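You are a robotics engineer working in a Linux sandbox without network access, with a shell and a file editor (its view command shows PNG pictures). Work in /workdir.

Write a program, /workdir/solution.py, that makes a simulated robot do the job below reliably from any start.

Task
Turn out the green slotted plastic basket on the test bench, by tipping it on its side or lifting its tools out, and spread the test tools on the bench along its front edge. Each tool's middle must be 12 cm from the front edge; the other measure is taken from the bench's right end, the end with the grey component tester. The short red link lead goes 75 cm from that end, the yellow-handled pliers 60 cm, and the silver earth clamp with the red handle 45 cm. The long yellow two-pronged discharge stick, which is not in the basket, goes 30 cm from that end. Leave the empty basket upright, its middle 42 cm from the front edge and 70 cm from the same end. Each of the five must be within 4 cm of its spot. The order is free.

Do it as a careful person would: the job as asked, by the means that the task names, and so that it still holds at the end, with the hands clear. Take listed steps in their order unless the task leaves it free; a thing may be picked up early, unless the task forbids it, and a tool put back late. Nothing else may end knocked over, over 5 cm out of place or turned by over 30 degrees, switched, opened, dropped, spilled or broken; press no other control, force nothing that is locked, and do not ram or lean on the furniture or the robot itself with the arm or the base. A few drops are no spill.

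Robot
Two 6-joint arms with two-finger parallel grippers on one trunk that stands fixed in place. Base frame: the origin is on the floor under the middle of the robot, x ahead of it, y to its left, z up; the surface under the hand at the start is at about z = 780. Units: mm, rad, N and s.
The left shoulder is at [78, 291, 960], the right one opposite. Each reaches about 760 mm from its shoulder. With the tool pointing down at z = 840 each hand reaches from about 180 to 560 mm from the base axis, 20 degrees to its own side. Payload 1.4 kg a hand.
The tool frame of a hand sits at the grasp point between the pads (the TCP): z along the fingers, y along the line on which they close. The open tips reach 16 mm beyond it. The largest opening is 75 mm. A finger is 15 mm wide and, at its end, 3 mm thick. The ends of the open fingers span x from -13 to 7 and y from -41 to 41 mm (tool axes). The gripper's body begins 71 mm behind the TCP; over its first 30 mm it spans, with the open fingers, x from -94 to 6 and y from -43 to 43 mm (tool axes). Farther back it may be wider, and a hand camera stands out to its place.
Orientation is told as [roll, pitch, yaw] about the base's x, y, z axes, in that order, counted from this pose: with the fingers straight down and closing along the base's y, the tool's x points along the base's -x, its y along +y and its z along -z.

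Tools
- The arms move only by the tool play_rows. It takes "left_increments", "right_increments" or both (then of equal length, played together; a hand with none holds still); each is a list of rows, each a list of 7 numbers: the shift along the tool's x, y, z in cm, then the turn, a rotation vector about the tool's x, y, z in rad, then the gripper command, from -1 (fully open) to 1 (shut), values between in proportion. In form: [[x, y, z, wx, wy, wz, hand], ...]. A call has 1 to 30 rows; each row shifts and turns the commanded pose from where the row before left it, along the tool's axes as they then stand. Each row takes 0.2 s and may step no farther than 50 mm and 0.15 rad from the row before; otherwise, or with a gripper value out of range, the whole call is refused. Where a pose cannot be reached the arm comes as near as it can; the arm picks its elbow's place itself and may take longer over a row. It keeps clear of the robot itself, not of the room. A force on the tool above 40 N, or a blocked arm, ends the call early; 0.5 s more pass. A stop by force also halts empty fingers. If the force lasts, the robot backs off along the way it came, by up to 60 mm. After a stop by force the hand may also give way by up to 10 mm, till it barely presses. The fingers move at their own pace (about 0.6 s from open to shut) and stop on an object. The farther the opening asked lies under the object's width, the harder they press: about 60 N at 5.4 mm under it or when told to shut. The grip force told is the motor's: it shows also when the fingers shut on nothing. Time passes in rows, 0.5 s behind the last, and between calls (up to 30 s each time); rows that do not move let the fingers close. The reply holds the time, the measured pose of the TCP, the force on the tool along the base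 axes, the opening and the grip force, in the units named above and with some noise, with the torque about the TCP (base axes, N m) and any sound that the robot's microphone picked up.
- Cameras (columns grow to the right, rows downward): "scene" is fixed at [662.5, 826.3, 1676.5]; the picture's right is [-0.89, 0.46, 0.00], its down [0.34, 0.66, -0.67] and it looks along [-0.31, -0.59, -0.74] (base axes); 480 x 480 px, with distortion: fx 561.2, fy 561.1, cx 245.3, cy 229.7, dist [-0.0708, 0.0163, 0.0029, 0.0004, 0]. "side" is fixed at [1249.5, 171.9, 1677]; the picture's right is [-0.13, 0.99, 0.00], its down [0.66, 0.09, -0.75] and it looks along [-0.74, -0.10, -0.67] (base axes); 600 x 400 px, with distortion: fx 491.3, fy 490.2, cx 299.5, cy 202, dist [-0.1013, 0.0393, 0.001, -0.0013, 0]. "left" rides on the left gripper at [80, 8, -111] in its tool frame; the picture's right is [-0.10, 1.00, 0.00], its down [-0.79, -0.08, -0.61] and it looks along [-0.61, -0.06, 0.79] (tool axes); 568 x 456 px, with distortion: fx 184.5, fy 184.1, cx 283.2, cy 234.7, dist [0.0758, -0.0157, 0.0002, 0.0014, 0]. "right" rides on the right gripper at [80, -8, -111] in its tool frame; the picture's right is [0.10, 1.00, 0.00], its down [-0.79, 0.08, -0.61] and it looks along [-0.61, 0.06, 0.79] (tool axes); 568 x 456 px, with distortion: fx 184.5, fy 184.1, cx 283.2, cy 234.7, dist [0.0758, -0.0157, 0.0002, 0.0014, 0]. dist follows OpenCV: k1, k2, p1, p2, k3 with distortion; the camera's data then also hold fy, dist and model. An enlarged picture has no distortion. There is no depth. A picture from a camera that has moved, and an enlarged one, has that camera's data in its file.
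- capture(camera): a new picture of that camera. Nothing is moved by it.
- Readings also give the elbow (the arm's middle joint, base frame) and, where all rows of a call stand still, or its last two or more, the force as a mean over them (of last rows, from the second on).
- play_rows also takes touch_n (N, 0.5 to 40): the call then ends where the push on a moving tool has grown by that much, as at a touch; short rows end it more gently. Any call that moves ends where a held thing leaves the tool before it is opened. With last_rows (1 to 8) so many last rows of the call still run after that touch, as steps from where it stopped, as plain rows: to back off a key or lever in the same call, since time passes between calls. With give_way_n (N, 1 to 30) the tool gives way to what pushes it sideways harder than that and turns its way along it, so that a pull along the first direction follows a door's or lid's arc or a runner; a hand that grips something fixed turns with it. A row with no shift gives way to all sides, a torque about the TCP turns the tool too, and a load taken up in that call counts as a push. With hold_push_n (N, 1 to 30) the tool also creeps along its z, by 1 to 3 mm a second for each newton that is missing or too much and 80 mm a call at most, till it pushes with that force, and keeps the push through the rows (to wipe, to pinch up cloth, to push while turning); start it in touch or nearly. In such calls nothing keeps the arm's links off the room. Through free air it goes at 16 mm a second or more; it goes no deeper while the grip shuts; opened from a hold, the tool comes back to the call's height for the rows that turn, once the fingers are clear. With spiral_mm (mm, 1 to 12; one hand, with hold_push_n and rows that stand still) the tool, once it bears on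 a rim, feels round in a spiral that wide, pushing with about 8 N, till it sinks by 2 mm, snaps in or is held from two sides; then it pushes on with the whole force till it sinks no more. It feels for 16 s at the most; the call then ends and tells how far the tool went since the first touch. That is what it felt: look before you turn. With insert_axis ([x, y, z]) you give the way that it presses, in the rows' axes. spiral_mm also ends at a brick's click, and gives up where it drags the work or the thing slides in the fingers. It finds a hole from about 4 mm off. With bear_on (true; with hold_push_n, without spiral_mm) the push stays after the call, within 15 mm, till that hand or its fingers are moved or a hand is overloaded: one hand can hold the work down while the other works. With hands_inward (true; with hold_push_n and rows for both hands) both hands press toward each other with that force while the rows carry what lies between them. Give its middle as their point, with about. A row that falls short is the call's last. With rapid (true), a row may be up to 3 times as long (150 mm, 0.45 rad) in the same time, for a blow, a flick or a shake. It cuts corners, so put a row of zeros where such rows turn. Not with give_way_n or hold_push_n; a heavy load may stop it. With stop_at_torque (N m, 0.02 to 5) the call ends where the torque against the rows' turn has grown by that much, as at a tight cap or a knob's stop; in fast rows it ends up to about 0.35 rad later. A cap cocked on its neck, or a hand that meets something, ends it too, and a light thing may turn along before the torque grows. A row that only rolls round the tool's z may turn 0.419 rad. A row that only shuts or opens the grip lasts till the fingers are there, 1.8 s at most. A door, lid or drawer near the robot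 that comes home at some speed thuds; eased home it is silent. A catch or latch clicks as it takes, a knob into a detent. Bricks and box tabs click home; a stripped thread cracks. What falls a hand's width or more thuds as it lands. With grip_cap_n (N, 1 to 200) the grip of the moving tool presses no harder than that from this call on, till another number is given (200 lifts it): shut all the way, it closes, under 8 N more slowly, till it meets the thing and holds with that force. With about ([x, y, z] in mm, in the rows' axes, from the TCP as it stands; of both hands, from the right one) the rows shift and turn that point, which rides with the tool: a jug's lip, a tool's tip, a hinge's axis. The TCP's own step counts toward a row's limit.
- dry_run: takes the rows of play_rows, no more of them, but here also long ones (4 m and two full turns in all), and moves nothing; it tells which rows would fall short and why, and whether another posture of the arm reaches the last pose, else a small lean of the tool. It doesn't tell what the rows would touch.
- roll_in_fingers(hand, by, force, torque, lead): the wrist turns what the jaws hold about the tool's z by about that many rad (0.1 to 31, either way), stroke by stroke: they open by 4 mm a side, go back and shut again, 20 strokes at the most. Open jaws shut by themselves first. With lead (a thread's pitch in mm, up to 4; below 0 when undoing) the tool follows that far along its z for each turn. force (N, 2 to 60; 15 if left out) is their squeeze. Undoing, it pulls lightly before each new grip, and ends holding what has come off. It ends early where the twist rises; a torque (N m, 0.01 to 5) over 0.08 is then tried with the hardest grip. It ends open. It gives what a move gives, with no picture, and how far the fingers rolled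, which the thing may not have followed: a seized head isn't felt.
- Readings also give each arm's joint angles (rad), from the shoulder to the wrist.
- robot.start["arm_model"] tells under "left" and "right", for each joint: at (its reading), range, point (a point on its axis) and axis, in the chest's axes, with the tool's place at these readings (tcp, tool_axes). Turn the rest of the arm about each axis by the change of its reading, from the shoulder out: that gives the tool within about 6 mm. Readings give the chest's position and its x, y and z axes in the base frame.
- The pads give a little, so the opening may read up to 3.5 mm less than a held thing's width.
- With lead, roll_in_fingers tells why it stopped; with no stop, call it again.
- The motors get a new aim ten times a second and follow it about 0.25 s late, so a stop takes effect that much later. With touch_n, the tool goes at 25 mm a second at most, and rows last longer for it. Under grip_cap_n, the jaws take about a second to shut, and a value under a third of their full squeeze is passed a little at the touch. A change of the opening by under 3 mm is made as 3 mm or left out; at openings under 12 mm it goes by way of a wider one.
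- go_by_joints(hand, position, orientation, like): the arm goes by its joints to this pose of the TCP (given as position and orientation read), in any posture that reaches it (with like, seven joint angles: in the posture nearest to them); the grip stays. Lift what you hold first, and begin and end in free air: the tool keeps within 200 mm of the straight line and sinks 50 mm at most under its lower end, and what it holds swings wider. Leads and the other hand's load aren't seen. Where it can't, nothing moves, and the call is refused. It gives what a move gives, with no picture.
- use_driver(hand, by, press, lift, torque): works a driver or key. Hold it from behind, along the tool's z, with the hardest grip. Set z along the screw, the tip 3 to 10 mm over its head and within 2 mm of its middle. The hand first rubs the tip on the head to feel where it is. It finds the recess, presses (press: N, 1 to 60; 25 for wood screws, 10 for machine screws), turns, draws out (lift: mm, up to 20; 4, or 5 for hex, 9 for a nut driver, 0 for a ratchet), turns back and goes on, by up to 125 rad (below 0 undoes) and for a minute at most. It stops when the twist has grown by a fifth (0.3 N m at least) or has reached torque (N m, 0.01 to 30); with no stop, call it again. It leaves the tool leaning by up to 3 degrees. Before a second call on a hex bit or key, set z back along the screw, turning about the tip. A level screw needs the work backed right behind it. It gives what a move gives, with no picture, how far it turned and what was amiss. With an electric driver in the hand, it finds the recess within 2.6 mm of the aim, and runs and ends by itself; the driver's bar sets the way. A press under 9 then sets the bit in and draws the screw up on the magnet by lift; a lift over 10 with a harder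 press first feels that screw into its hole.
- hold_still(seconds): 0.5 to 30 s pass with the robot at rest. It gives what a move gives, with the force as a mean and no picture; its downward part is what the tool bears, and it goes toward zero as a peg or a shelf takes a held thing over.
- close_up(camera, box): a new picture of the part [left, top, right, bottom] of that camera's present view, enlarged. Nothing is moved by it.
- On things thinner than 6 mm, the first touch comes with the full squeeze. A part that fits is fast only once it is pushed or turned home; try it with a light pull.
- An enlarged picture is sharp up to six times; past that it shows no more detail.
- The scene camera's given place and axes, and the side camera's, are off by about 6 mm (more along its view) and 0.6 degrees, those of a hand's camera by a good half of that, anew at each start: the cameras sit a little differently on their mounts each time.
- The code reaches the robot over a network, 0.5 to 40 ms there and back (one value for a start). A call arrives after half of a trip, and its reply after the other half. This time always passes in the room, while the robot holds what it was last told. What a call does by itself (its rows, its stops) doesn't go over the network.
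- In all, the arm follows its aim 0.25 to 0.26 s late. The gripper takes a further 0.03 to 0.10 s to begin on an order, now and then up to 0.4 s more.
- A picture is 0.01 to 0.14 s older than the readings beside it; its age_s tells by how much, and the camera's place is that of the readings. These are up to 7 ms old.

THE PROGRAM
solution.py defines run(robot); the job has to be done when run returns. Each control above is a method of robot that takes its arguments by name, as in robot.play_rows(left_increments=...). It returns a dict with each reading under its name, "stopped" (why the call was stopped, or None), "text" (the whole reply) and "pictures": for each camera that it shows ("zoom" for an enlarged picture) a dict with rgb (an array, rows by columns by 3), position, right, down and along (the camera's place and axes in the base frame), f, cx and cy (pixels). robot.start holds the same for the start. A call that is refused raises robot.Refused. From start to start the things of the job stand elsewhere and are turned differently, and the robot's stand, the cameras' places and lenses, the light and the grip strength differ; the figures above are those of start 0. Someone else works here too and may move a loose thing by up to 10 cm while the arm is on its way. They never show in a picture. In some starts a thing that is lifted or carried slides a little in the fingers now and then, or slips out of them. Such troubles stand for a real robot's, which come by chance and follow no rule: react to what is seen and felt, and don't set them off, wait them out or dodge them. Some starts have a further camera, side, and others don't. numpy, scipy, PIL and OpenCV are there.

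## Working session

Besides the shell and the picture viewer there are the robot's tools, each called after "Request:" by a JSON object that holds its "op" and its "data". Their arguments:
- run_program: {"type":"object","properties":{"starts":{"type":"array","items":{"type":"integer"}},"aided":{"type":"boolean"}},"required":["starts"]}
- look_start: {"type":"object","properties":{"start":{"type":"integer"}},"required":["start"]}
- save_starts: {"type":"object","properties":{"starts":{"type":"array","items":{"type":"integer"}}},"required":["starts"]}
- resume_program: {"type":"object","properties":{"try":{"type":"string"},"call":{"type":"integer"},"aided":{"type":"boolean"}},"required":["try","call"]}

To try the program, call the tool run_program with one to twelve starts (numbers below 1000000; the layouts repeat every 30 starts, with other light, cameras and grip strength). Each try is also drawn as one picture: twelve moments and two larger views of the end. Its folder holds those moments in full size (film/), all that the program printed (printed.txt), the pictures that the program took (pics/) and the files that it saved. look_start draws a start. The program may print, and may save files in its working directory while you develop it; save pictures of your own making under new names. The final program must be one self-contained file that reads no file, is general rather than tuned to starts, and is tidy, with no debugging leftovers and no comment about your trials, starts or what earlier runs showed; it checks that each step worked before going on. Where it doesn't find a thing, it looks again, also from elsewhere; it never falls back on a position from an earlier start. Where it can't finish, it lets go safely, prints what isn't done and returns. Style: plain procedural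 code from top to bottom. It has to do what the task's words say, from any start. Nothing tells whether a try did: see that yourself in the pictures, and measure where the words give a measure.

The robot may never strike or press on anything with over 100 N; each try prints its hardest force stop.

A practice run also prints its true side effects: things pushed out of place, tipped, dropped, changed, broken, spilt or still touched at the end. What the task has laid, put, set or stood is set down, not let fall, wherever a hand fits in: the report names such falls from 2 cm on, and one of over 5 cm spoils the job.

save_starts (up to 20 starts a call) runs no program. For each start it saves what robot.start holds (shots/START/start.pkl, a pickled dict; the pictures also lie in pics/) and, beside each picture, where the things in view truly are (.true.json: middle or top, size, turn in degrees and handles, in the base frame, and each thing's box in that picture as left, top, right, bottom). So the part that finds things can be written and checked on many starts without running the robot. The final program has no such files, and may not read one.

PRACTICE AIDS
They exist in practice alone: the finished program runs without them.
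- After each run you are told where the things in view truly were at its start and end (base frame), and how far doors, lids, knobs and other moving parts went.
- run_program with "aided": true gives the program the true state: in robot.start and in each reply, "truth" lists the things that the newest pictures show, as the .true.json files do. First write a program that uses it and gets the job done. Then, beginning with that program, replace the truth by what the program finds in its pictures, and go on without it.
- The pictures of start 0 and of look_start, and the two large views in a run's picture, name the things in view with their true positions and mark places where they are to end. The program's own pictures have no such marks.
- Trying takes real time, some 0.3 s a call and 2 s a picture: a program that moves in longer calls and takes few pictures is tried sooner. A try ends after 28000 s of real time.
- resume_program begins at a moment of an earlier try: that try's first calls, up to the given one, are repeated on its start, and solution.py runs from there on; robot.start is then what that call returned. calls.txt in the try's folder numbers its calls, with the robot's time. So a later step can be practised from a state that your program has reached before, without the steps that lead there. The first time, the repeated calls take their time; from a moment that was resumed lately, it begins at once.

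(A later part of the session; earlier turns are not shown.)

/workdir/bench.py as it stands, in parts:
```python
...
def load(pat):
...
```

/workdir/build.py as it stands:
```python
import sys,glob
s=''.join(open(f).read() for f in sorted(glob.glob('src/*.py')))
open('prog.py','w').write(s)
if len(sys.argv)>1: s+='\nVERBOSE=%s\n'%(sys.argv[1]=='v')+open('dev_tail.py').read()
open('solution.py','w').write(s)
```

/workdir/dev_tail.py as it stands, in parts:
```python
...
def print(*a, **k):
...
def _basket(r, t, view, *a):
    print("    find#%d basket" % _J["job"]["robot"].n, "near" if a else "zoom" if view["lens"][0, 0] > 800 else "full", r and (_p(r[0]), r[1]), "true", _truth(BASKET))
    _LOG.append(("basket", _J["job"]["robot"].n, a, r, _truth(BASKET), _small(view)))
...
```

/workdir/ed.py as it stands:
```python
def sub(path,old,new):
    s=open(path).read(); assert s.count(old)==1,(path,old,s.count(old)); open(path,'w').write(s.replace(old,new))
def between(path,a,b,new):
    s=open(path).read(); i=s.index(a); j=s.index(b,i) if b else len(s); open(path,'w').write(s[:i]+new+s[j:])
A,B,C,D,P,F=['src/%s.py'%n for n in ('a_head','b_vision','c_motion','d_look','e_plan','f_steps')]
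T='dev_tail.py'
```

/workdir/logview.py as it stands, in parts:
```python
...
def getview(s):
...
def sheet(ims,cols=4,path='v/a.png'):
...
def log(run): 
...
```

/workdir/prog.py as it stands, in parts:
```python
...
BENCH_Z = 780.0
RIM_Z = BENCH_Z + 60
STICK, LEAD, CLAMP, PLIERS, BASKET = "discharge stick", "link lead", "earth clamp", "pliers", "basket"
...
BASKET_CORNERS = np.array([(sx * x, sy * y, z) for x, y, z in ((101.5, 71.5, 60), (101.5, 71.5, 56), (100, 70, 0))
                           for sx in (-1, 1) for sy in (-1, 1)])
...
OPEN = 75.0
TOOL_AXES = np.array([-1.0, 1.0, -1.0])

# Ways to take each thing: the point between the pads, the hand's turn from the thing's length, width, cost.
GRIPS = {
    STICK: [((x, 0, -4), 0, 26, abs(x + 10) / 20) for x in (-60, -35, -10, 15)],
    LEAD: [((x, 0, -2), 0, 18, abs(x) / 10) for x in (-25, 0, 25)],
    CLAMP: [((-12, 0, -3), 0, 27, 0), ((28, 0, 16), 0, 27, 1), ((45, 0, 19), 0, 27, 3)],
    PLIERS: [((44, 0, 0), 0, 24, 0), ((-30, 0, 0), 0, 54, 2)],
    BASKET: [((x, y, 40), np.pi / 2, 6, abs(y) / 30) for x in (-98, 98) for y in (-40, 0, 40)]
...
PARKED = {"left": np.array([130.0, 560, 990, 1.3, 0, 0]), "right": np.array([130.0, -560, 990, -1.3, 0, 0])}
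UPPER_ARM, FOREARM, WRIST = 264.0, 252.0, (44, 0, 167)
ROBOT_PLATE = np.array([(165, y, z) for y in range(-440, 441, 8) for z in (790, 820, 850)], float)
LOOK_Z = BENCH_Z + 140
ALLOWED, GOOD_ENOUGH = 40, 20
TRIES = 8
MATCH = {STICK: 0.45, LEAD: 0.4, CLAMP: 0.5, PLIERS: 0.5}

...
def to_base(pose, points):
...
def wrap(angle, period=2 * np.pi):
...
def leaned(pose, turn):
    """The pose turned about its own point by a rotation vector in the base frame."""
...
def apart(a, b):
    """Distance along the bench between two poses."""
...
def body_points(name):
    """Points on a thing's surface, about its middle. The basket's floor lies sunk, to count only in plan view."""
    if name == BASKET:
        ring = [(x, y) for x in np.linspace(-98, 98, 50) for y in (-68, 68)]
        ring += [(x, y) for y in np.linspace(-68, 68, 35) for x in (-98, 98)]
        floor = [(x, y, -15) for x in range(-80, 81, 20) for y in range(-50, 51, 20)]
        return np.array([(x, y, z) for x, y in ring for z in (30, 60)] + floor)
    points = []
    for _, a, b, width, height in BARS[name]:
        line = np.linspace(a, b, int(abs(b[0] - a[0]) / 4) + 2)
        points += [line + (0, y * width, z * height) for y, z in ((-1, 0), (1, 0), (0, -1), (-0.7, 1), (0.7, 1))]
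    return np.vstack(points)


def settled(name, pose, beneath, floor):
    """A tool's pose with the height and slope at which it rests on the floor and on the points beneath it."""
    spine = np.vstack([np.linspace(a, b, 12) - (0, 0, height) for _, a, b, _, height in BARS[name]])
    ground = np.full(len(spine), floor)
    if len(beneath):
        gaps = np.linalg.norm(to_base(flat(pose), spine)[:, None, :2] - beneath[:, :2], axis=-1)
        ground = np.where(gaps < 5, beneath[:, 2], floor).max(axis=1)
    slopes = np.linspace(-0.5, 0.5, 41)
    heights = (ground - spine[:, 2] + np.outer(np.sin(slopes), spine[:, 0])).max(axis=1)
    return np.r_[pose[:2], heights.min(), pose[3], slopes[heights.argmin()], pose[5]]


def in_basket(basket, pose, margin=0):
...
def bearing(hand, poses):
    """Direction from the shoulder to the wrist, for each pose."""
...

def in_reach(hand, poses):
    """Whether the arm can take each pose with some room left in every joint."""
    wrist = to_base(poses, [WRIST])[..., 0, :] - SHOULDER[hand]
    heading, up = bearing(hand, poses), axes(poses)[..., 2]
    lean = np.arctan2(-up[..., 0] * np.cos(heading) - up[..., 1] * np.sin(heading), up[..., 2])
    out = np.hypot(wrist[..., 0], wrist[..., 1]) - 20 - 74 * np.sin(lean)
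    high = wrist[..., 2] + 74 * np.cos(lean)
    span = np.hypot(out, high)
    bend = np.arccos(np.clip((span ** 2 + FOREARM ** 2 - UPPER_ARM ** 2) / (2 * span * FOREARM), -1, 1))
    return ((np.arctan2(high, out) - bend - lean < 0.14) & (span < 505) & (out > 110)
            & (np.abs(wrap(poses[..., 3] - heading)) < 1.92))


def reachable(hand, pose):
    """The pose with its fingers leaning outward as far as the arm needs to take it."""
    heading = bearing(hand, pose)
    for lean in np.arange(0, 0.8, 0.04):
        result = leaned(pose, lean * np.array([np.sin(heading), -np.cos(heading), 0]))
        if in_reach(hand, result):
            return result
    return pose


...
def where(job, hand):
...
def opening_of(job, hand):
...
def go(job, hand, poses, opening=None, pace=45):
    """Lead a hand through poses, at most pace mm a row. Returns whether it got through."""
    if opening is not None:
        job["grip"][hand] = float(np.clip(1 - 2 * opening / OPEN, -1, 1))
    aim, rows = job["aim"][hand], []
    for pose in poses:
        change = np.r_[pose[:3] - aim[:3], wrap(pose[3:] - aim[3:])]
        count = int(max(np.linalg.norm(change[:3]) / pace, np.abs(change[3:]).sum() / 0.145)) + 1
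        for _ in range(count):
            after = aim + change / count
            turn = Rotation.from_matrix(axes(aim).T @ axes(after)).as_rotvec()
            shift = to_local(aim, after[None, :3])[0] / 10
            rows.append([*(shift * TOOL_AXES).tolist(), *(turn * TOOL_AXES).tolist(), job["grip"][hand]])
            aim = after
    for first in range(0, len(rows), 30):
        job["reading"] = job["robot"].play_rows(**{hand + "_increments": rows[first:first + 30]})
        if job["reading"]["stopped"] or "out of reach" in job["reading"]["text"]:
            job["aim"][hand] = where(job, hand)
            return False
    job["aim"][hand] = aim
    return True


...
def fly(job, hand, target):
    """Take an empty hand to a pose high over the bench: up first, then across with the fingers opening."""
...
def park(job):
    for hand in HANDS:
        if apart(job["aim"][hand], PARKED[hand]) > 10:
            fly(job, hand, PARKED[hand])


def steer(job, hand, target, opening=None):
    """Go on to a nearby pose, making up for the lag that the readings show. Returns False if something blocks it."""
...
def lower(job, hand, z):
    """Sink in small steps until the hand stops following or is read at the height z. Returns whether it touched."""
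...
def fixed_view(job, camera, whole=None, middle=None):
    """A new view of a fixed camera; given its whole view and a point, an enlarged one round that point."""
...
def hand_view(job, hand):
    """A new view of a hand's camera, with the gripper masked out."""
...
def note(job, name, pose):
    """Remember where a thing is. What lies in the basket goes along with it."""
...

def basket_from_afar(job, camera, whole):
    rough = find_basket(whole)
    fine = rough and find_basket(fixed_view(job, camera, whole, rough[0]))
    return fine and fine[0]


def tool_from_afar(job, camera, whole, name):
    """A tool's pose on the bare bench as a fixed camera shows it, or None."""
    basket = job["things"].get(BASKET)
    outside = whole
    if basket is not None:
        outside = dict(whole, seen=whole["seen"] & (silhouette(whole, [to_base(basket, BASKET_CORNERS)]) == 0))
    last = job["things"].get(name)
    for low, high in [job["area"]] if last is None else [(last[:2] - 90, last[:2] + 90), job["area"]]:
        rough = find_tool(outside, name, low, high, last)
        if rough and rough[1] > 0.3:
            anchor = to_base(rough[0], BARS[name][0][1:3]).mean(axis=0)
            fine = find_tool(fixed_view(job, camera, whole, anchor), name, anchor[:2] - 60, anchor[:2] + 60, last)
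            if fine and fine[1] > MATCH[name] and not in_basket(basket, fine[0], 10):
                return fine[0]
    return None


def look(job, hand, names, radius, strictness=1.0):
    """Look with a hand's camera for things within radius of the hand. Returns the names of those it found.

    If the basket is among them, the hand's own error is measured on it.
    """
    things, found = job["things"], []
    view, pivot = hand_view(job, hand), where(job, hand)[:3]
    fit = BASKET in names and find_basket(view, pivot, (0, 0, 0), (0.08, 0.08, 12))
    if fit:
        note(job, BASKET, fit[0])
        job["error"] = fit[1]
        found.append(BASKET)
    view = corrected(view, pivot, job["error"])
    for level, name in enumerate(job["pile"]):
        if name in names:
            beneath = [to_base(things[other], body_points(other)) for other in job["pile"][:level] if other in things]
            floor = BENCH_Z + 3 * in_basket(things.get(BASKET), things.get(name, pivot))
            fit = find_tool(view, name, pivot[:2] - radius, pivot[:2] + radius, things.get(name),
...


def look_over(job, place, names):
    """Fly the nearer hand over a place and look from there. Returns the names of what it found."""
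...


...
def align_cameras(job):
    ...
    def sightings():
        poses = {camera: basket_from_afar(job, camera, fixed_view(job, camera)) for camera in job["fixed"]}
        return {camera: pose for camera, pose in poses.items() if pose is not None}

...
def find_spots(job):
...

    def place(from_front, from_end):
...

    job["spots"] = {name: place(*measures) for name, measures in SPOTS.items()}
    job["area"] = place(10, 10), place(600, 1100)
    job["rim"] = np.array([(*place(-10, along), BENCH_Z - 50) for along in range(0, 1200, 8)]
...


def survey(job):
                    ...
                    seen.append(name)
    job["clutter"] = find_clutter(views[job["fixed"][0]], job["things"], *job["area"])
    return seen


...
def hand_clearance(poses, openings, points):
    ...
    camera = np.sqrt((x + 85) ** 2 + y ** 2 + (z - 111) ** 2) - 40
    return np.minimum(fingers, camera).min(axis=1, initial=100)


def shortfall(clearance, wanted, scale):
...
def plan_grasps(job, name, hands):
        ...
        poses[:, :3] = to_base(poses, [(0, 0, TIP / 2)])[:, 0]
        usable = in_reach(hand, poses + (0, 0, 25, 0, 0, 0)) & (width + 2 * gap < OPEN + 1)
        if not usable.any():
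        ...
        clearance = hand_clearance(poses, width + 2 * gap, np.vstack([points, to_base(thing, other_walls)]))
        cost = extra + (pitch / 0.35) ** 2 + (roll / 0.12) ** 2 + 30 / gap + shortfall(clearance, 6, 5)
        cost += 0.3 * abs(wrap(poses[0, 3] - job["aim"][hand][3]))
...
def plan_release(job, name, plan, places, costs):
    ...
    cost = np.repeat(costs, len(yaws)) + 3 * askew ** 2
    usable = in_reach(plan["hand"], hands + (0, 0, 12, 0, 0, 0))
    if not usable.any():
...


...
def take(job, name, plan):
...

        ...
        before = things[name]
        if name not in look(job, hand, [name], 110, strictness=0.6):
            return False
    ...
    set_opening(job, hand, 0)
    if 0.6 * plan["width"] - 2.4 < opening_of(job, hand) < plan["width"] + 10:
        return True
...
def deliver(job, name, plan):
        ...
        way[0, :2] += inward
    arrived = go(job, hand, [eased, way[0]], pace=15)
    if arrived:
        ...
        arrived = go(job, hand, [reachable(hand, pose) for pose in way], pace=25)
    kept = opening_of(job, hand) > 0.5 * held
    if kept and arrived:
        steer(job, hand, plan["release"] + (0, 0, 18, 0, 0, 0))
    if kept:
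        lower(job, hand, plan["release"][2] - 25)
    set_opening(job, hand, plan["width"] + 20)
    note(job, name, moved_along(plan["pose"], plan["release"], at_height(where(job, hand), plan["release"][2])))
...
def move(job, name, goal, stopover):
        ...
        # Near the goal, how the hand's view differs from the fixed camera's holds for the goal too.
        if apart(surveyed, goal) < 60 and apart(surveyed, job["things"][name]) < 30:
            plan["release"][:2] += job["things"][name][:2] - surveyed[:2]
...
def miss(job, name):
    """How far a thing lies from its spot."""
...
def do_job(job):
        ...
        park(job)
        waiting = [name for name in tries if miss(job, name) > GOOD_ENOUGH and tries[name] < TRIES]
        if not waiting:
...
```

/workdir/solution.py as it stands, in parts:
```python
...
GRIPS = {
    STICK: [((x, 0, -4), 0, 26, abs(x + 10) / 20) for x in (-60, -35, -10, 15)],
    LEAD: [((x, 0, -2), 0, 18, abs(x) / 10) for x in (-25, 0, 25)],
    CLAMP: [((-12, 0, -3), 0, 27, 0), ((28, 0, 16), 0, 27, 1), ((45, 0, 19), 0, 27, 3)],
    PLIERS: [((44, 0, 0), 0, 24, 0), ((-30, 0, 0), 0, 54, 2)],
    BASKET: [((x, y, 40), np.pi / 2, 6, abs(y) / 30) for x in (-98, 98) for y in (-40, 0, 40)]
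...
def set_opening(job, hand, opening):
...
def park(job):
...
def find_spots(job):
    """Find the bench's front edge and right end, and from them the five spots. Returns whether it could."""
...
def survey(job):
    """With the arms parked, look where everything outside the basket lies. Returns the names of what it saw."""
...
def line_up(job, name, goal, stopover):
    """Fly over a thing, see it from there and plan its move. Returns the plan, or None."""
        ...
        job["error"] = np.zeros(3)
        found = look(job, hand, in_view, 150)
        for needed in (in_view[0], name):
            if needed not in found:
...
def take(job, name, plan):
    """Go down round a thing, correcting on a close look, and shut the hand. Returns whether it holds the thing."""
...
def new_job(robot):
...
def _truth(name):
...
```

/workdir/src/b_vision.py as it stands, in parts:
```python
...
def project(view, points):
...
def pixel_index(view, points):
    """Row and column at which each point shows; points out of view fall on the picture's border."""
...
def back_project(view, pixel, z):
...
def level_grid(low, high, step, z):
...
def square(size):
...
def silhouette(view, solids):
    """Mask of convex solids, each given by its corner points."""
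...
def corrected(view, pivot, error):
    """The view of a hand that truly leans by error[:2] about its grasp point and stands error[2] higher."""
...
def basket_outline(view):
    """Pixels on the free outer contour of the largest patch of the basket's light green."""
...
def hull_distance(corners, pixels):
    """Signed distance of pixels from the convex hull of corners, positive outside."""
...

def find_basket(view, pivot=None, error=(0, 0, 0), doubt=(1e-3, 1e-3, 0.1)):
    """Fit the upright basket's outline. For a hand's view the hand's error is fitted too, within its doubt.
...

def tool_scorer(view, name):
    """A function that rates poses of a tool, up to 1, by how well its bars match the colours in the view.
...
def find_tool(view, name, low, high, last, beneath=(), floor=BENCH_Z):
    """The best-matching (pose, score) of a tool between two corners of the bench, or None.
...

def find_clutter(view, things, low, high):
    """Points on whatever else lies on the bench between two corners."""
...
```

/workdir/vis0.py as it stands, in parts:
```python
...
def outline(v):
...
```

```bash
cd /workdir && cat > e1.py <<'EOF'
from ed import *
sub(A,'MATCH = {STICK: 0.45, LEAD: 0.4, CLAMP: 0.5, PLIERS: 0.5}','MATCH_NEAR, MATCH_AFAR = 0.38, 0.5')
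sub(A,'slopes = np.linspace(-0.5, 0.5, 41)','slopes = np.linspace(-0.7, 0.7, 57)')
between(B,'def find_basket(','def tool_scorer','''def find_basket(view, pivot=None):
    """Fit the upright basket's outline. Given a hand's grasp point, that hand's error is fitted too.

    Returns (pose, error), or None.
    """
    pixels = basket_outline(view)
    if len(pixels) < 50:
        return None
    pixels = pixels[::len(pixels) // 300 + 1]
    doubt, pivot = (np.zeros(3), view["position"]) if pivot is None else (np.array([0.08, 0.08, 12]), pivot)

    def misfit(values):
        pose = np.array([values[0], values[1], BENCH_Z, values[2], 0, 0])
        corners = project(corrected(view, pivot, values[3:] * doubt), to_base(pose, BASKET_CORNERS))
        return np.r_[hull_distance(corners, pixels) + 0.5, np.repeat(values[3:] / 4, 32)]

    middle = back_project(view, (pixels.min(0) + pixels.max(0)) / 2, RIM_Z - 15)
    fits = []
    for yaw in np.arange(4) * np.pi / 4:
        values = np.r_[middle[:2], yaw, 0, 0, 0]
        for softness in (6, 1):
            result = least_squares(misfit, values, loss="cauchy", f_scale=softness, max_nfev=30,
                                   x_scale=(1, 1, 0.01, 0.2, 0.2, 0.2))
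            values = result.x
        fits.append(result)
    best = min(fits, key=lambda result: result.cost)
    pose, error = np.array([best.x[0], best.x[1], BENCH_Z, wrap(best.x[2], np.pi), 0, 0]), best.x[3:] * doubt
    shape = silhouette(corrected(view, pivot, error), [to_base(pose, BASKET_CORNERS)]).astype(bool) & view["seen"]
    if np.mean(np.abs(best.fun[:len(pixels)]) < 2) < 0.7 or not shape.any() or view["basket"][shape].mean() < 0.3:
        return None
    return pose, error


''')
between(B,'def find_clutter(',None,'''def find_clutter(view, things, low, high, earlier):
    """Points on whatever else lies on the bench between two corners, with the earlier ones that are out of sight."""
    grid = level_grid(low, high, 2.0, BENCH_Z + 10)
    if not grid.size:
        return earlier
    index = pixel_index(view, grid)
    top_view = np.clip(view["image"][index] * 255, 0, 255).astype(np.uint8)
    stands_out = cv2.absdiff(top_view, cv2.medianBlur(top_view, 25)).max(axis=2) > 30
    known = silhouette(view, [to_base(pose, BASKET_CORNERS if name == BASKET else body_points(name))
                              for name, pose in things.items()])
    in_sight = view["seen"] & (known == 0)
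    free = cv2.erode(in_sight[index].astype(np.uint8), square(7))
    found = cv2.morphologyEx(free & stands_out & ~view["green"][index], cv2.MORPH_OPEN, square(3))
    renewed = (in_sight[pixel_index(view, earlier - (0, 0, 10))]
               & ((earlier[:, :2] >= low) & (earlier[:, :2] < high)).all(axis=1))
    return np.vstack([earlier[~renewed], grid[::2, ::2][found[::2, ::2] > 0] + (0, 0, 10)])
''')
sub(C,'''    """The pose with its fingers leaning outward as far as the arm needs to take it."""
    heading = bearing(hand, pose)
    for lean in np.arange(0, 0.8, 0.04):
        result = leaned(pose, lean * np.array([np.sin(heading), -np.cos(heading), 0]))
        if in_reach(hand, result):
            return result
    return pose''','''    """The pose, with its fingers leaning outward and its wrist turned back as far as the arm needs to take it."""
    heading = bearing(hand, pose)
    for lean in np.arange(0, 0.8, 0.04):
        result = leaned(pose, lean * np.array([np.sin(heading), -np.cos(heading), 0]))
        for _ in range(3):
            twist = wrap(result[3] - bearing(hand, result))
            result[3] -= twist - np.clip(twist, 0.03 - WRIST_RANGE, WRIST_RANGE - 0.03)
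        if in_reach(hand, result):
            return result
    return pose''')
sub(C,'def in_reach(hand, poses):','def in_reach(hand, poses, spare_twist=0.0):')
sub(C,'- heading)) < 1.92))','- heading)) < WRIST_RANGE - spare_twist))')
sub(A,'UPPER_ARM, FOREARM, WRIST = 264.0, 252.0, (44, 0, 167)','UPPER_ARM, FOREARM, WRIST, WRIST_RANGE = 264.0, 252.0, (44, 0, 167), 2.03')
sub(P,'in_reach(hand, poses + (0, 0, 25, 0, 0, 0))','in_reach(hand, poses + (0, 0, 25, 0, 0, 0), 0.15)')
sub(P,'in_reach(plan["hand"], hands + (0, 0, 12, 0, 0, 0))','in_reach(plan["hand"], hands + (0, 0, 12, 0, 0, 0), 0.12)')
sub(P,'return np.minimum(fingers, camera).min(axis=1, initial=100)','return (np.minimum(fingers, camera) - 0.05 * np.maximum(z, 0)).min(axis=1, initial=100)')
sub(P,'shortfall(clearance, 6, 5)','shortfall(clearance, 8, 5)')
sub(C,'''        if job["reading"]["stopped"] or "out of reach" in job["reading"]["text"]:''','''        if job["reading"]["stopped"]:''')
sub(C,'''            fly(job, hand, PARKED[hand])
''','''            fly(job, hand, PARKED[hand])
        if np.linalg.norm(job["aim"][hand][:3] - where(job, hand)[:3]) > 10:
            job["aim"][hand] = where(job, hand)
''')
between(D,'def basket_from_afar','def tool_from_afar','')
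sub(D,'fine[1] > MATCH[name]','fine[1] > MATCH_AFAR')
sub(D,'''        poses = {camera: basket_from_afar(job, camera, fixed_view(job, camera)) for camera in job["fixed"]}
        return {camera: pose for camera, pose in poses.items() if pose is not None}''','''        fits = {camera: find_basket(fixed_view(job, camera)) for camera in job["fixed"]}
        return {camera: fit[0] for camera, fit in fits.items() if fit}''')
sub(D,'''                if name == BASKET:
                    pose = basket_from_afar(job, camera, views[camera])
                else:
                    pose = tool_from_afar(job, camera, views[camera], name)
                if pose is not None:
                    note(job, name, pose)
''','''                fit = find_basket(views[camera]) if name == BASKET else tool_from_afar(job, camera, views[camera], name)
                if fit:
                    note(job, name, fit[0])
''')
sub(D,'''    """A tool's pose on the bare bench as a fixed camera shows it, or None."""''','''    """A tool's (pose, score) on the bare bench as a fixed camera shows it, or None."""''')
sub(D,'''                return fine[0]
''','''                return fine
''')
sub(D,'''find_clutter(views[job["fixed"][0]], job["things"], *job["area"])''','''find_clutter(views[job["fixed"][0]], job["things"], *job["area"], NO_POINTS)''')
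sub(D,'place(10, 10), place(600, 1100)','place(30, 30), place(600, 1100)')
sub(A,'TOOL_AXES = np.array([-1.0, 1.0, -1.0])\n','TOOL_AXES = np.array([-1.0, 1.0, -1.0])\nNO_POINTS = np.zeros((0, 3))\n')
between(D,'def look(job','def look_over','''def look(job, hand, names, radius):
    """Look with a hand's camera for things within radius of the hand. Returns the names of those it found.

    If the basket is among them, the hand's own error is measured on it.
    """
    things, found = job["things"], []
    view, pivot = hand_view(job, hand), where(job, hand)[:3]
    fit = BASKET in names and find_basket(view, pivot)
    if fit:
        note(job, BASKET, fit[0])
        job["error"] = fit[1]
        found.append(BASKET)
    view = corrected(view, pivot, job["error"])
    low, high = pivot[:2] - radius, pivot[:2] + radius
    for name in [name for name in job["pile"] if name in names]:
        floor = BENCH_Z + 3 * in_basket(things.get(BASKET), things.get(name, pivot))
        under = job["pile"][:job["pile"].index(name)]
        # A tool that does not fit lying on the tools put down before it may lean on the basket's rim.
        for supports in (under, under + [BASKET]):
            beneath = [to_base(things[other], body_points(other)) for other in supports if other in things]
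            fit = find_tool(view, name, low, high, things.get(name), np.vstack([NO_POINTS] + beneath), floor)
            if fit and fit[1] > MATCH_NEAR:
                note(job, name, fit[0])
                found.append(name)
                break
    if "area" in job:
        low, high = np.maximum(low, job["area"][0]), np.minimum(high, job["area"][1])
        job["clutter"] = find_clutter(view, things, low, high, job["clutter"])
    return found


''')
sub(F,', 110, strictness=0.6)',', 110)')
sub(F,'''apart(surveyed, goal) < 60 and apart(surveyed, job["things"][name]) < 30''','''apart(surveyed, goal) < 60 and apart(surveyed, job["things"][name]) < 55''')
sub(F,'''    arrived = go(job, hand, [eased, way[0]], pace=15)''','''    arrived = go(job, hand, [reachable(hand, eased), reachable(hand, way[0])], pace=15)''')
sub(F,'''    kept = opening_of(job, hand) > 0.5 * held
    if kept and arrived:
        steer(job, hand, plan["release"] + (0, 0, 18, 0, 0, 0))
    if kept:
        lower(job, hand, plan["release"][2] - 25)
''','''    if arrived and opening_of(job, hand) > 0.5 * held:
        steer(job, hand, plan["release"] + (0, 0, 18, 0, 0, 0))
    if opening_of(job, hand) > 0.5 * held:
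        lower(job, hand, plan["release"][2] - 25)
    kept = opening_of(job, hand) > 0.5 * held
''')
s=open(T).read()
s=s.replace('''print("    find#%d basket" % _J["job"]["robot"].n, "near" if a else "zoom" if view["lens"][0, 0] > 800 else "full"''','''print("    find#%d basket" % _J["job"]["robot"].n, "near" if a else "full"''')
open(T,'w').write(s)
EOF
python3 e1.py && python3 build.py v && cat > t15.py <<'EOF'
from bench import *
E=[e for e in load('006*') if e[1]=='near']
ims=[]
for f,k,e in E:
    L=globals().setdefault(f,None) or pickle.load(open(f'runs/{f}/log.pkl','rb')); globals()[f]=L
    tb=[x[4] for x in L if x[0]=='basket' and x[1]<=e[1] and x[4]][-1]
    piv=np.r_[(e[3]+e[4])/2,LOOK_Z]; rad=(e[4]-e[3])[0]/2
    if rad<120 or apart(piv,tb[0])<60 or any(x[0]=='basket' and x[1]==e[1] for x in L): continue
    v=getview(e[8]); r=find_basket(v,piv)
    print(f,e[1],e[2],'dist',round(apart(piv,tb[0])), r and (np.round(r[0][:2]-tb[0][:2]),round(np.degrees(wrap(r[0][3]-np.radians(tb[1]),np.pi))),np.round(r[1],2)))
    if e[6] and e[6][1]>0.5 and len(ims)<6 and e[1] in (21,26,19,175,276,50):
        c=find_clutter(v,{e[2]:e[6][0],BASKET:np.r_[tb[0][:2],780,np.radians(tb[1]),0,0]},np.maximum(e[3],(230,-470)),e[4],NO_POINTS)
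        im=(np.clip(v['image'],0,1)*255).astype(np.uint8).copy()
        for p in project(v,c-(0,0,10)): cv2.circle(im,(int(p[0]),int(p[1])),1,(255,0,255),-1)
        ims.append(im)
sheet(ims,3)
EOF
python3 t15.py
```

```text
006_start0 19 discharge stick dist 343 None
006_start11 19 discharge stick dist 169 None
006_start11 21 discharge stick dist 148 (array([6., 2.]), -3, array([-0.01,  0.04, -3.38]))
006_start11 23 discharge stick dist 174 None
006_start11 33 discharge stick dist 167 None
006_start11 35 discharge stick dist 146 (array([7., 2.]), -2, array([ 0.01,  0.04, -5.33]))
006_start11 37 discharge stick dist 177 (array([ 8., 11.]), -2, array([-0.,  0.,  0.]))
006_start11 49 discharge stick dist 147 (array([6., 2.]), -3, array([-0.  ,  0.04, -3.83]))
006_start11 156 discharge stick dist 145 (array([5., 3.]), -2, array([ 0.01,  0.04, -4.35]))
006_start14 21 discharge stick dist 334 None
006_start14 50 discharge stick dist 400 (array([-5., -8.]), 2, array([ 0.01, -0.06,  1.26]))
006_start14 84 discharge stick dist 455 (array([-11.,  -9.]), 3, array([ 0.03, -0.05, -2.21]))
006_start14 86 discharge stick dist 415 (array([-7., -4.]), 0, array([ 0.03, -0.05, -2.31]))
006_start14 150 link lead dist 300 None
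006_start14 152 link lead dist 269 (array([-3., -4.]), 1, array([ 1.000e-02, -7.000e-02, -1.365e+01]))
006_start14 175 link lead dist 300 (array([-78., -29.]), 39, array([ 0.01,  0.03, -4.47]))
006_start14 177 link lead dist 274 (array([-7., -6.]), 1, array([  0.02,  -0.06, -16.43]))
006_start14 240 pliers dist 254 (array([101.,  18.]), 5, array([-0.  , -0.2 ,  5.79]))
006_start14 242 pliers dist 237 (array([ 90., -16.]), -4, array([ 0.07, -0.21,  3.27]))
006_start14 276 pliers dist 257 (array([74.,  0.]), -8, array([ 0.09, -0.23,  3.67]))
006_start14 371 link lead dist 285 (array([2., 2.]), 1, array([ 0.01, -0.06,  2.83]))
006_start14 431 discharge stick dist 452 (array([-5., -6.]), 2, array([ 0.02, -0.06,  2.62]))
006_start14 433 discharge stick dist 425 (array([-7., -1.]), 0, array([ 0.03, -0.05, -0.61]))
006_start14 470 discharge stick dist 399 (array([-71., -85.]), 17, array([-0.5 , -0.22, -1.82]))
006_start14 501 link lead dist 287 (array([ 6., -0.]), 1, array([-0.  , -0.07,  3.  ]))
006_start14 598 link lead dist 284 (array([-36.,  31.]), -2, array([ 0.2 ,  0.01, -2.75]))
006_start3 23 discharge stick dist 239 (array([11., -5.]), -3, array([-0.  , -0.01, -1.75]))
006_start3 26 discharge stick dist 241 (array([ 9., -5.]), -2, array([-0.,  0.,  0.]))
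006_start3 36 discharge stick dist 232 None
006_start3 134 pliers dist 106 (array([0., 4.]), 4, array([ 0.08, -0.09, -7.3 ]))
006_start3 138 pliers dist 154 (array([  2., -12.]), 3, array([ 0.03,  0.01, -5.17]))
006_start3 140 pliers dist 307 (array([-15.,  35.]), -87, array([ 2.00e-02,  2.00e-02, -2.06e+01]))
006_start3 143 pliers dist 178 (array([ 9., 10.]), -3, array([  0.03,  -0.03, -10.18]))
006_start3 145 pliers dist 347 (array([-20., -31.]), 87, array([-0.04,  0.01, -2.5 ]))
006_start3 147 pliers dist 428 (array([21.,  0.]), -4, array([ 0.04,  0.01, -4.4 ]))
006_start3 149 pliers dist 234 (array([-40., -34.]), 87, array([  0.02,   0.02, -12.79]))
006_start3 154 pliers dist 189 (array([7., 1.]), 4, array([0.06, 0.01, 4.79]))
006_start3 156 pliers dist 383 (array([-124.,  144.]), -42, array([  0.64,  -0.2 , -74.86]))
006_start3 193 earth clamp dist 154 (array([  3., -12.]), 3, array([ 0.03,  0.  , -4.24]))
006_start3 196 earth clamp dist 112 (array([-21.,   1.]), 5, array([0.02, 0.02, 4.37]))
006_start3 247 earth clamp dist 308 (array([-15.,  36.]), -87, array([  0.03,   0.03, -20.34]))
006_start3 250 earth clamp dist 179 (array([ 9., 11.]), -3, array([  0.04,  -0.03, -10.7 ]))
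```

View /workdir/v/a.png

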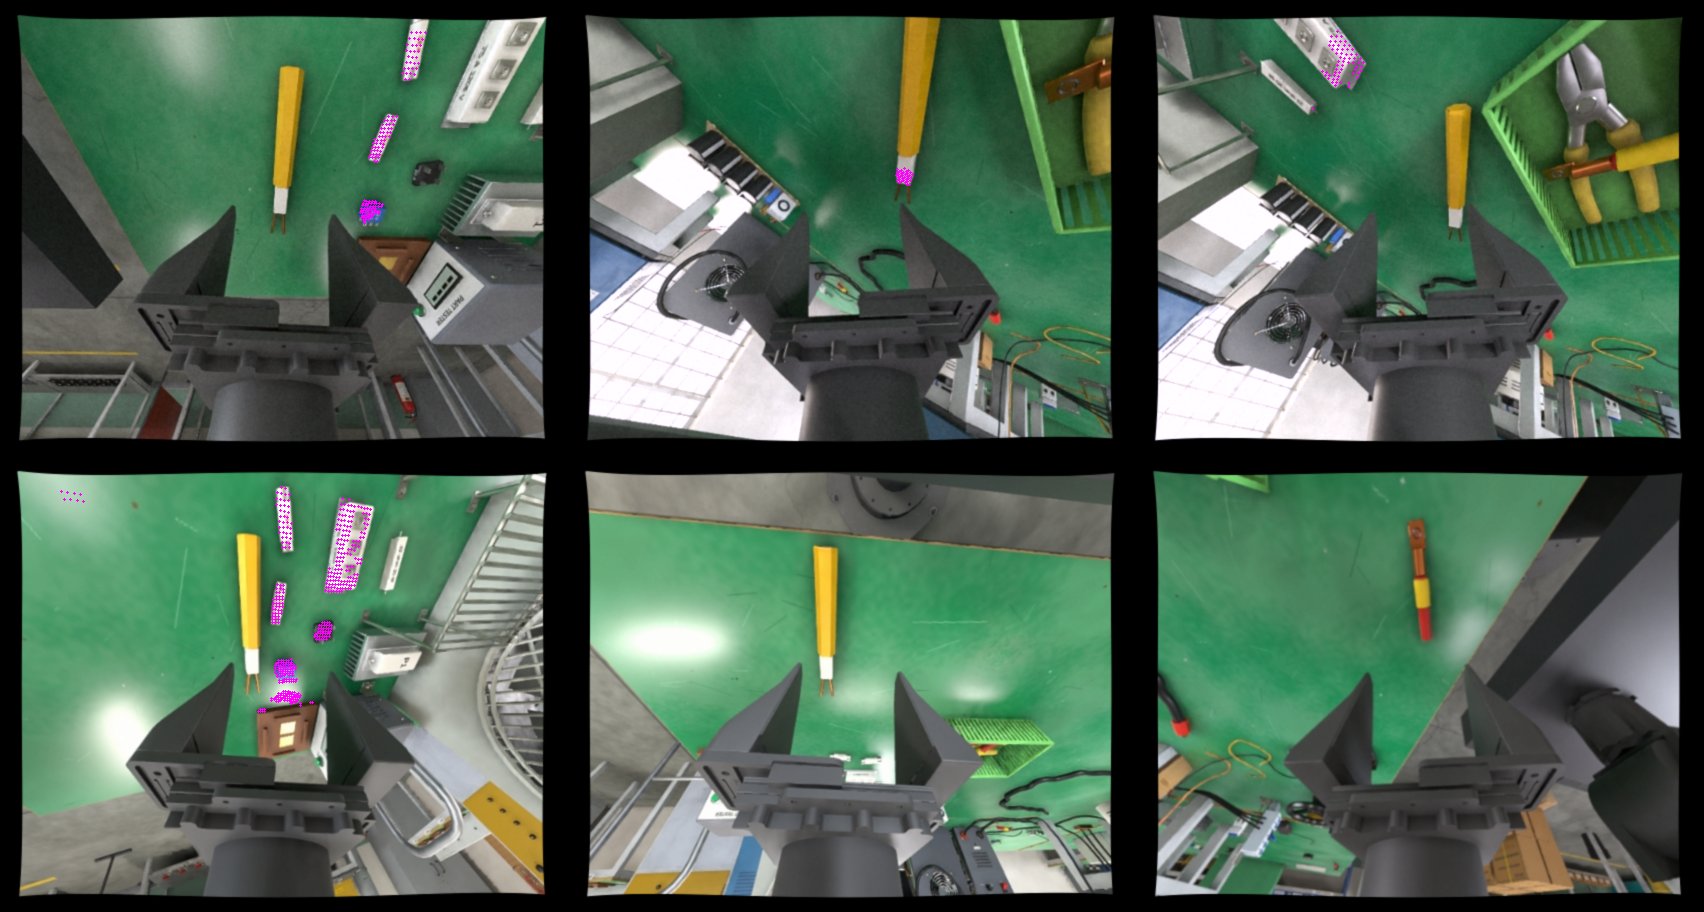

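```bash
cd /workdir && cat > t15.py <<'EOF'
from bench import *
def cover(v,piv,r):
    px=basket_outline(v); c=project(corrected(v,piv,r[1]),to_base(r[0],BASKET_CORNERS))
    hull=cv2.convexHull(c.astype(np.float32))[:,0]
    line=np.linspace(hull,np.roll(hull,-1,axis=0),20).reshape(-1,2)
    return np.mean(cKDTree(px).query(line)[0]<3)
out=[]
for f,k,e in [e for e in load('006*') if e[1]=='near']:
    L=globals().setdefault(f,None) or pickle.load(open(f'runs/{f}/log.pkl','rb')); globals()[f]=L
    tb=[x[4] for x in L if x[0]=='basket' and x[1]<=e[1] and x[4]][-1]
    piv=np.r_[(e[3]+e[4])/2,LOOK_Z]; rad=(e[4]-e[3])[0]/2
    if rad<120 or any(x[0]=='basket' and x[1]==e[1] for x in L): continue
    v=getview(e[8]); r=find_basket(v,piv)
    if r: out.append((round(cover(v,piv,r),2),round(apart(r[0],tb[0])),'side'))
for f in glob.glob('runs/00[46]*/log.pkl'):
    seen=set()
    for e in pickle.load(open(f,'rb')):
        if e[0]=='basket' and e[3] and (e[2] or e[5]['lens'][0,0]<800):
            key=tuple(np.round(e[3][0][:2]/10))+tuple(np.round(e[5]['position']/20))
            if key in seen: continue
            seen.add(key); v=getview(e[5]); piv=e[2][0] if e[2] else None; r=find_basket(v,piv)
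            out.append((round(cover(v,piv if e[2] else v['position'],r),2),round(apart(r[0],e[4][0])),'over' if e[2] else 'fixed') if r else (0,0,'none'))
for k in ('side','over','fixed','none'): print(k,[(float(a),b) for a,b,c in sorted(out) if c==k])
EOF
python3 t15.py
```

```text
side [(0.16, 14), (0.17, 7), (0.21, 37), (0.21, 103), (0.24, 10), (0.26, 3), (0.26, 6), (0.26, 83), (0.27, 9), (0.29, 21), (0.29, 74), (0.31, 38), (0.31, 39), (0.32, 5), (0.36, 48), (0.36, 111), (0.38, 52), (0.43, 190), (0.44, 4), (0.45, 6), (0.46, 6), (0.46, 12), (0.46, 12), (0.46, 12), (0.46, 21), (0.47, 6), (0.48, 8), (0.48, 14), (0.5, 13), (0.5, 14), (0.51, 10), (0.52, 91), (0.57, 8), (0.64, 7), (0.72, 7)]
over [(0.46, 15), (0.48, 16), (0.5, 11), (0.55, 12), (0.59, 16), (0.62, 5), (0.64, 5), (0.65, 12), (0.66, 3), (0.68, 4), (0.68, 7), (0.7, 6), (0.72, 6), (0.72, 6), (0.72, 6), (0.75, 9), (0.79, 1), (0.8, 1), (0.8, 10), (0.81, 2), (0.82, 3), (0.83, 2), (0.84, 2), (0.84, 2), (0.84, 6), (0.85, 6), (0.86, 3), (0.86, 3), (0.86, 4), (0.86, 6), (0.88, 3), (0.88, 3), (0.9, 7), (0.91, 5), (0.92, 7), (0.92, 8), (0.92, 10), (0.94, 17)]
fixed [(0.89, 3), (0.89, 6), (0.89, 6), (0.9, 4), (0.9, 12), (0.91, 3), (0.91, 20), (0.91, 20), (0.92, 7), (0.96, 27), (0.97, 7), (1.0, 1), (1.0, 4), (1.0, 4), (1.0, 5), (1.0, 5), (1.0, 5), (1.0, 6), (1.0, 7), (1.0, 7), (1.0, 7), (1.0, 7), (1.0, 8), (1.0, 8), (1.0, 8), (1.0, 12), (1.0, 22), (1.0, 27)]
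none []
```

```bash
cd /workdir && cat > e1.py <<'EOF'
from ed import *
between(B,'''    shape = silhouette(corrected(view, pivot, error)''','def tool_scorer','''    fitted, corners = corrected(view, pivot, error), to_base(pose, BASKET_CORNERS)
    shape = silhouette(fitted, [corners]).astype(bool) & view["seen"]
    hull = cv2.convexHull(project(fitted, corners).astype(np.float32))[:, 0]
    backed = cKDTree(pixels).query(np.linspace(hull, np.roll(hull, -1, axis=0), 20))[0] < 4
    if (np.mean(np.abs(best.fun[:len(pixels)]) < 2) < 0.7 or backed.mean() < 0.4 or np.abs(best.x[3:]).max() > 1.8
            or not shape.any() or view["basket"][shape].mean() < 0.3):
        return None
    return pose, error


''')
sub(F,'''        found = look(job, hand, in_view, 150)
''','''        beside = [BASKET] if BASKET in things and apart(things[BASKET], above) < 190 else []
        found = look(job, hand, in_view + beside, 150)
''')
EOF
python3 e1.py && python3 build.py v && cat > exp_tail.py <<'EOF'

def _run(robot):
    pics = {c: robot.capture(camera=c)["pictures"][c] for c in ("scene", "left", "right")}
    robot.start = dict(robot.start, pictures=pics)
    job = new_job(robot)
    find_spots(job); survey(job)
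    for grip in [((54, 0, 0), 0, 24, 0), ((6, 0, 0), 0, 47, 0), ((-12, 0, 0), 0, 51, 0), ((-35, 0, 0), 0, 55, 0), ((-25, 20, 0), 0, 14, 0), ((25, 0, 0), 0, 30, 0)]:
        GRIPS[PLIERS] = [grip]
        plan = line_up(job, PLIERS, job["spots"][PLIERS], False)
        if grip[2] == 14: plan["opening"] = 34
        if not (plan and take(job, PLIERS, plan)):
            builtins.print(grip, "no"); continue
        hand = plan["hand"]; z = where(job, hand)[2]; out = [grip[0], "rel yaw %.0f" % np.degrees(plan["hold"][3]), opening_of(job, hand)]
        robot.capture(camera=hand); out.append(_truth(PLIERS))
        base = job["aim"][hand].copy()
        go(job, hand, [base + (0, 0, 75, 0, 0, 0)], pace=15)
        robot.capture(camera=hand); out += [opening_of(job, hand), _truth(PLIERS), "dz %.0f" % (where(job, hand)[2] - z)]
        go(job, hand, [base + (60, 0, 75, 0.3, 0, 0), base + (0, 0, 75, 0, 0, 0)] * 2, pace=25)
        robot.capture(camera=hand); out += [opening_of(job, hand), _truth(PLIERS)]
        steer(job, hand, base + (0, 0, 20, 0, 0, 0)); lower(job, hand, 770); out.append("down %.0f" % (where(job, hand)[2] - z))
        set_opening(job, hand, plan["width"] + 20)
        builtins.print(*out)
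    park(job)
EOF
cat exp_tail.py >> solution.py; python3 -c "import solution"; tail -3 runs/006_start0/calls.txt
```

```text
172 245.1 s close_up
173 246.5 s close_up
174 248.2 s close_up
```

Request:
{"op": "resume_program", "data": {"try": "006_start0", "call": 174, "aided": true}}

```text
start 0: the program ran to its end; ended at 433 s after 182 calls; force stops 0; side effects: none; picture: runs/007_start0/film.png
truly, at the start (base frame, mm): link lead middle [503.0, 119.0, 814.0], turned -2.0 degrees; test bench front strip top [330.0, 60.0, 780.0], turned -90.0 degrees; pliers middle [512.0, 117.0, 791.0], turned -90.0 degrees; earth clamp middle [460.0, 118.0, 794.0], turned -90.0 degrees; discharge stick middle [466.0, -221.0, 792.0], turned -94.0 degrees; mesh basket middle [500.0, 118.0, 810.0], turned -90.0 degrees; test bench top [620.0, 0.0, 780.0], turned -90.0 degrees; earth clamp jaw middle [460.0, 118.0, 809.0], turned to -0.0 degrees (shut 0.0, open 17.0); fuse middle [590.0, -102.0, 787.0], turned -80.0 degrees; fuse middle [585.0, -182.0, 787.0], turned -98.0 degrees; relay middle [600.0, -282.0, 791.0], turned -90.0 degrees
truly, at the end (base frame, mm): link lead middle [328.0, 248.0, 788.0], turned 36.0 degrees; test bench front strip top [330.0, 60.0, 780.0], turned -90.0 degrees; pliers middle [343.0, 91.0, 788.0], turned -172.0 degrees; earth clamp middle [328.0, -48.0, 791.0], turned 4.0 degrees; discharge stick middle [323.0, -208.0, 792.0], turned -1.0 degrees; mesh basket middle [638.0, 187.0, 810.0], turned -86.0 degrees; test bench top [620.0, 0.0, 780.0], turned -90.0 degrees; terminal block middle [290.0, 650.0, 792.0], turned -65.0 degrees; test probe middle [304.0, 824.0, 787.0], turned -85.0 degrees; test probe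 middle [364.0, 824.0, 787.0], turned -85.0 degrees; scope probe middle [468.0, 745.0, 787.0], turned -82.0 degrees
truly, parts that move: earth clamp jaw turns from 0 (shut) to 17 (open) degrees: -0 at the start, -0 to -0 on the way, -0 at the end; component tester test button slides from 0 (shut) to 4 (open) mm: -0 at the start, -0 to -0 on the way, -0 at the end
(54, 0, 0) rel yaw 180 23.8 ([323.0, 112.0, 788.0], -177.0, 1) 23.8 ([319.0, 115.0, 849.0], -177.0, 2) dz 63 23.8 ([320.0, 115.0, 852.0], -176.0, 3) down 0
(6, 0, 0) rel yaw 180 47.9 ([327.0, 108.0, 788.0], -176.0, 1) 47.9 ([325.0, 109.0, 850.0], -176.0, 2) dz 63 47.9 ([327.0, 110.0, 851.0], -176.0, 2) down 1
(-12, 0, 0) rel yaw 180 51.3 ([331.0, 106.0, 788.0], -177.0, 1) 51.3 ([329.0, 107.0, 849.0], -177.0, 2) dz 62 51.3 ([331.0, 106.0, 853.0], -176.0, 2) down 1
(-35, 0, 0) rel yaw 180 54.1 ([336.0, 103.0, 788.0], -178.0, 1) 54.1 ([334.0, 104.0, 846.0], -178.0, 2) dz 59 54.1 ([337.0, 103.0, 851.0], -178.0, 2) down 1
(-25, 20, 0) rel yaw 180 13.3 ([337.0, 97.0, 788.0], -173.0, 1) 13.3 ([336.0, 97.0, 844.0], -173.0, 2) dz 57 13.3 ([337.0, 96.0, 849.0], -173.0, 2) down 2
  take#180 pliers FAILED opening 66.0 at (319 73 800 | 3 0 1) wanted (319 69 796 | 363 0 0)
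((25, 0, 0), 0, 30, 0) no
```

```bash
cd /workdir && cat > e1.py <<'EOF'
from ed import *
sub(A,'PLIERS: [((44, 0, 0), 0, 24, 0), ((-30, 0, 0), 0, 54, 2)]','PLIERS: [((6, 0, 0), 0, 48, 0), ((54, 0, 0), 0, 24, 1.5), ((-30, 0, 0), 0, 54, 2)]')
sub(A,'STICK: [((x, 0, -4), 0, 26,','STICK: [((x, 0, -4), 0, 25,')
sub(F,'< plan["width"] + 10:','< plan["width"] + 5:')
sub(A,'ALLOWED, GOOD_ENOUGH = 40, 20','ALLOWED, GOOD_ENOUGH = 40, 15')
sub(F,'miss(job, name) > GOOD_ENOUGH and','miss(job, name) > GOOD_ENOUGH + 2 * tries[name] and')
EOF
python3 e1.py && python3 build.py v && python3 -c "import solution" && cat > res.py <<'EOF'
import sys,re,glob
for f in sorted(glob.glob(f'runs/{int(sys.argv[1]):03d}_*/log.txt')):
    t=open(f).read()
    print(f.split('/')[1],'takes',len(re.findall('take#',t)),'failed',len(re.findall('take#.*FAILED',t)),[m[:6]+':'+o for m,o in re.findall(r'take#\d+ (?:discharge |link |earth )?(\w+) OK opening (\S+)',t)])
EOF
```

```text
(no output)
```

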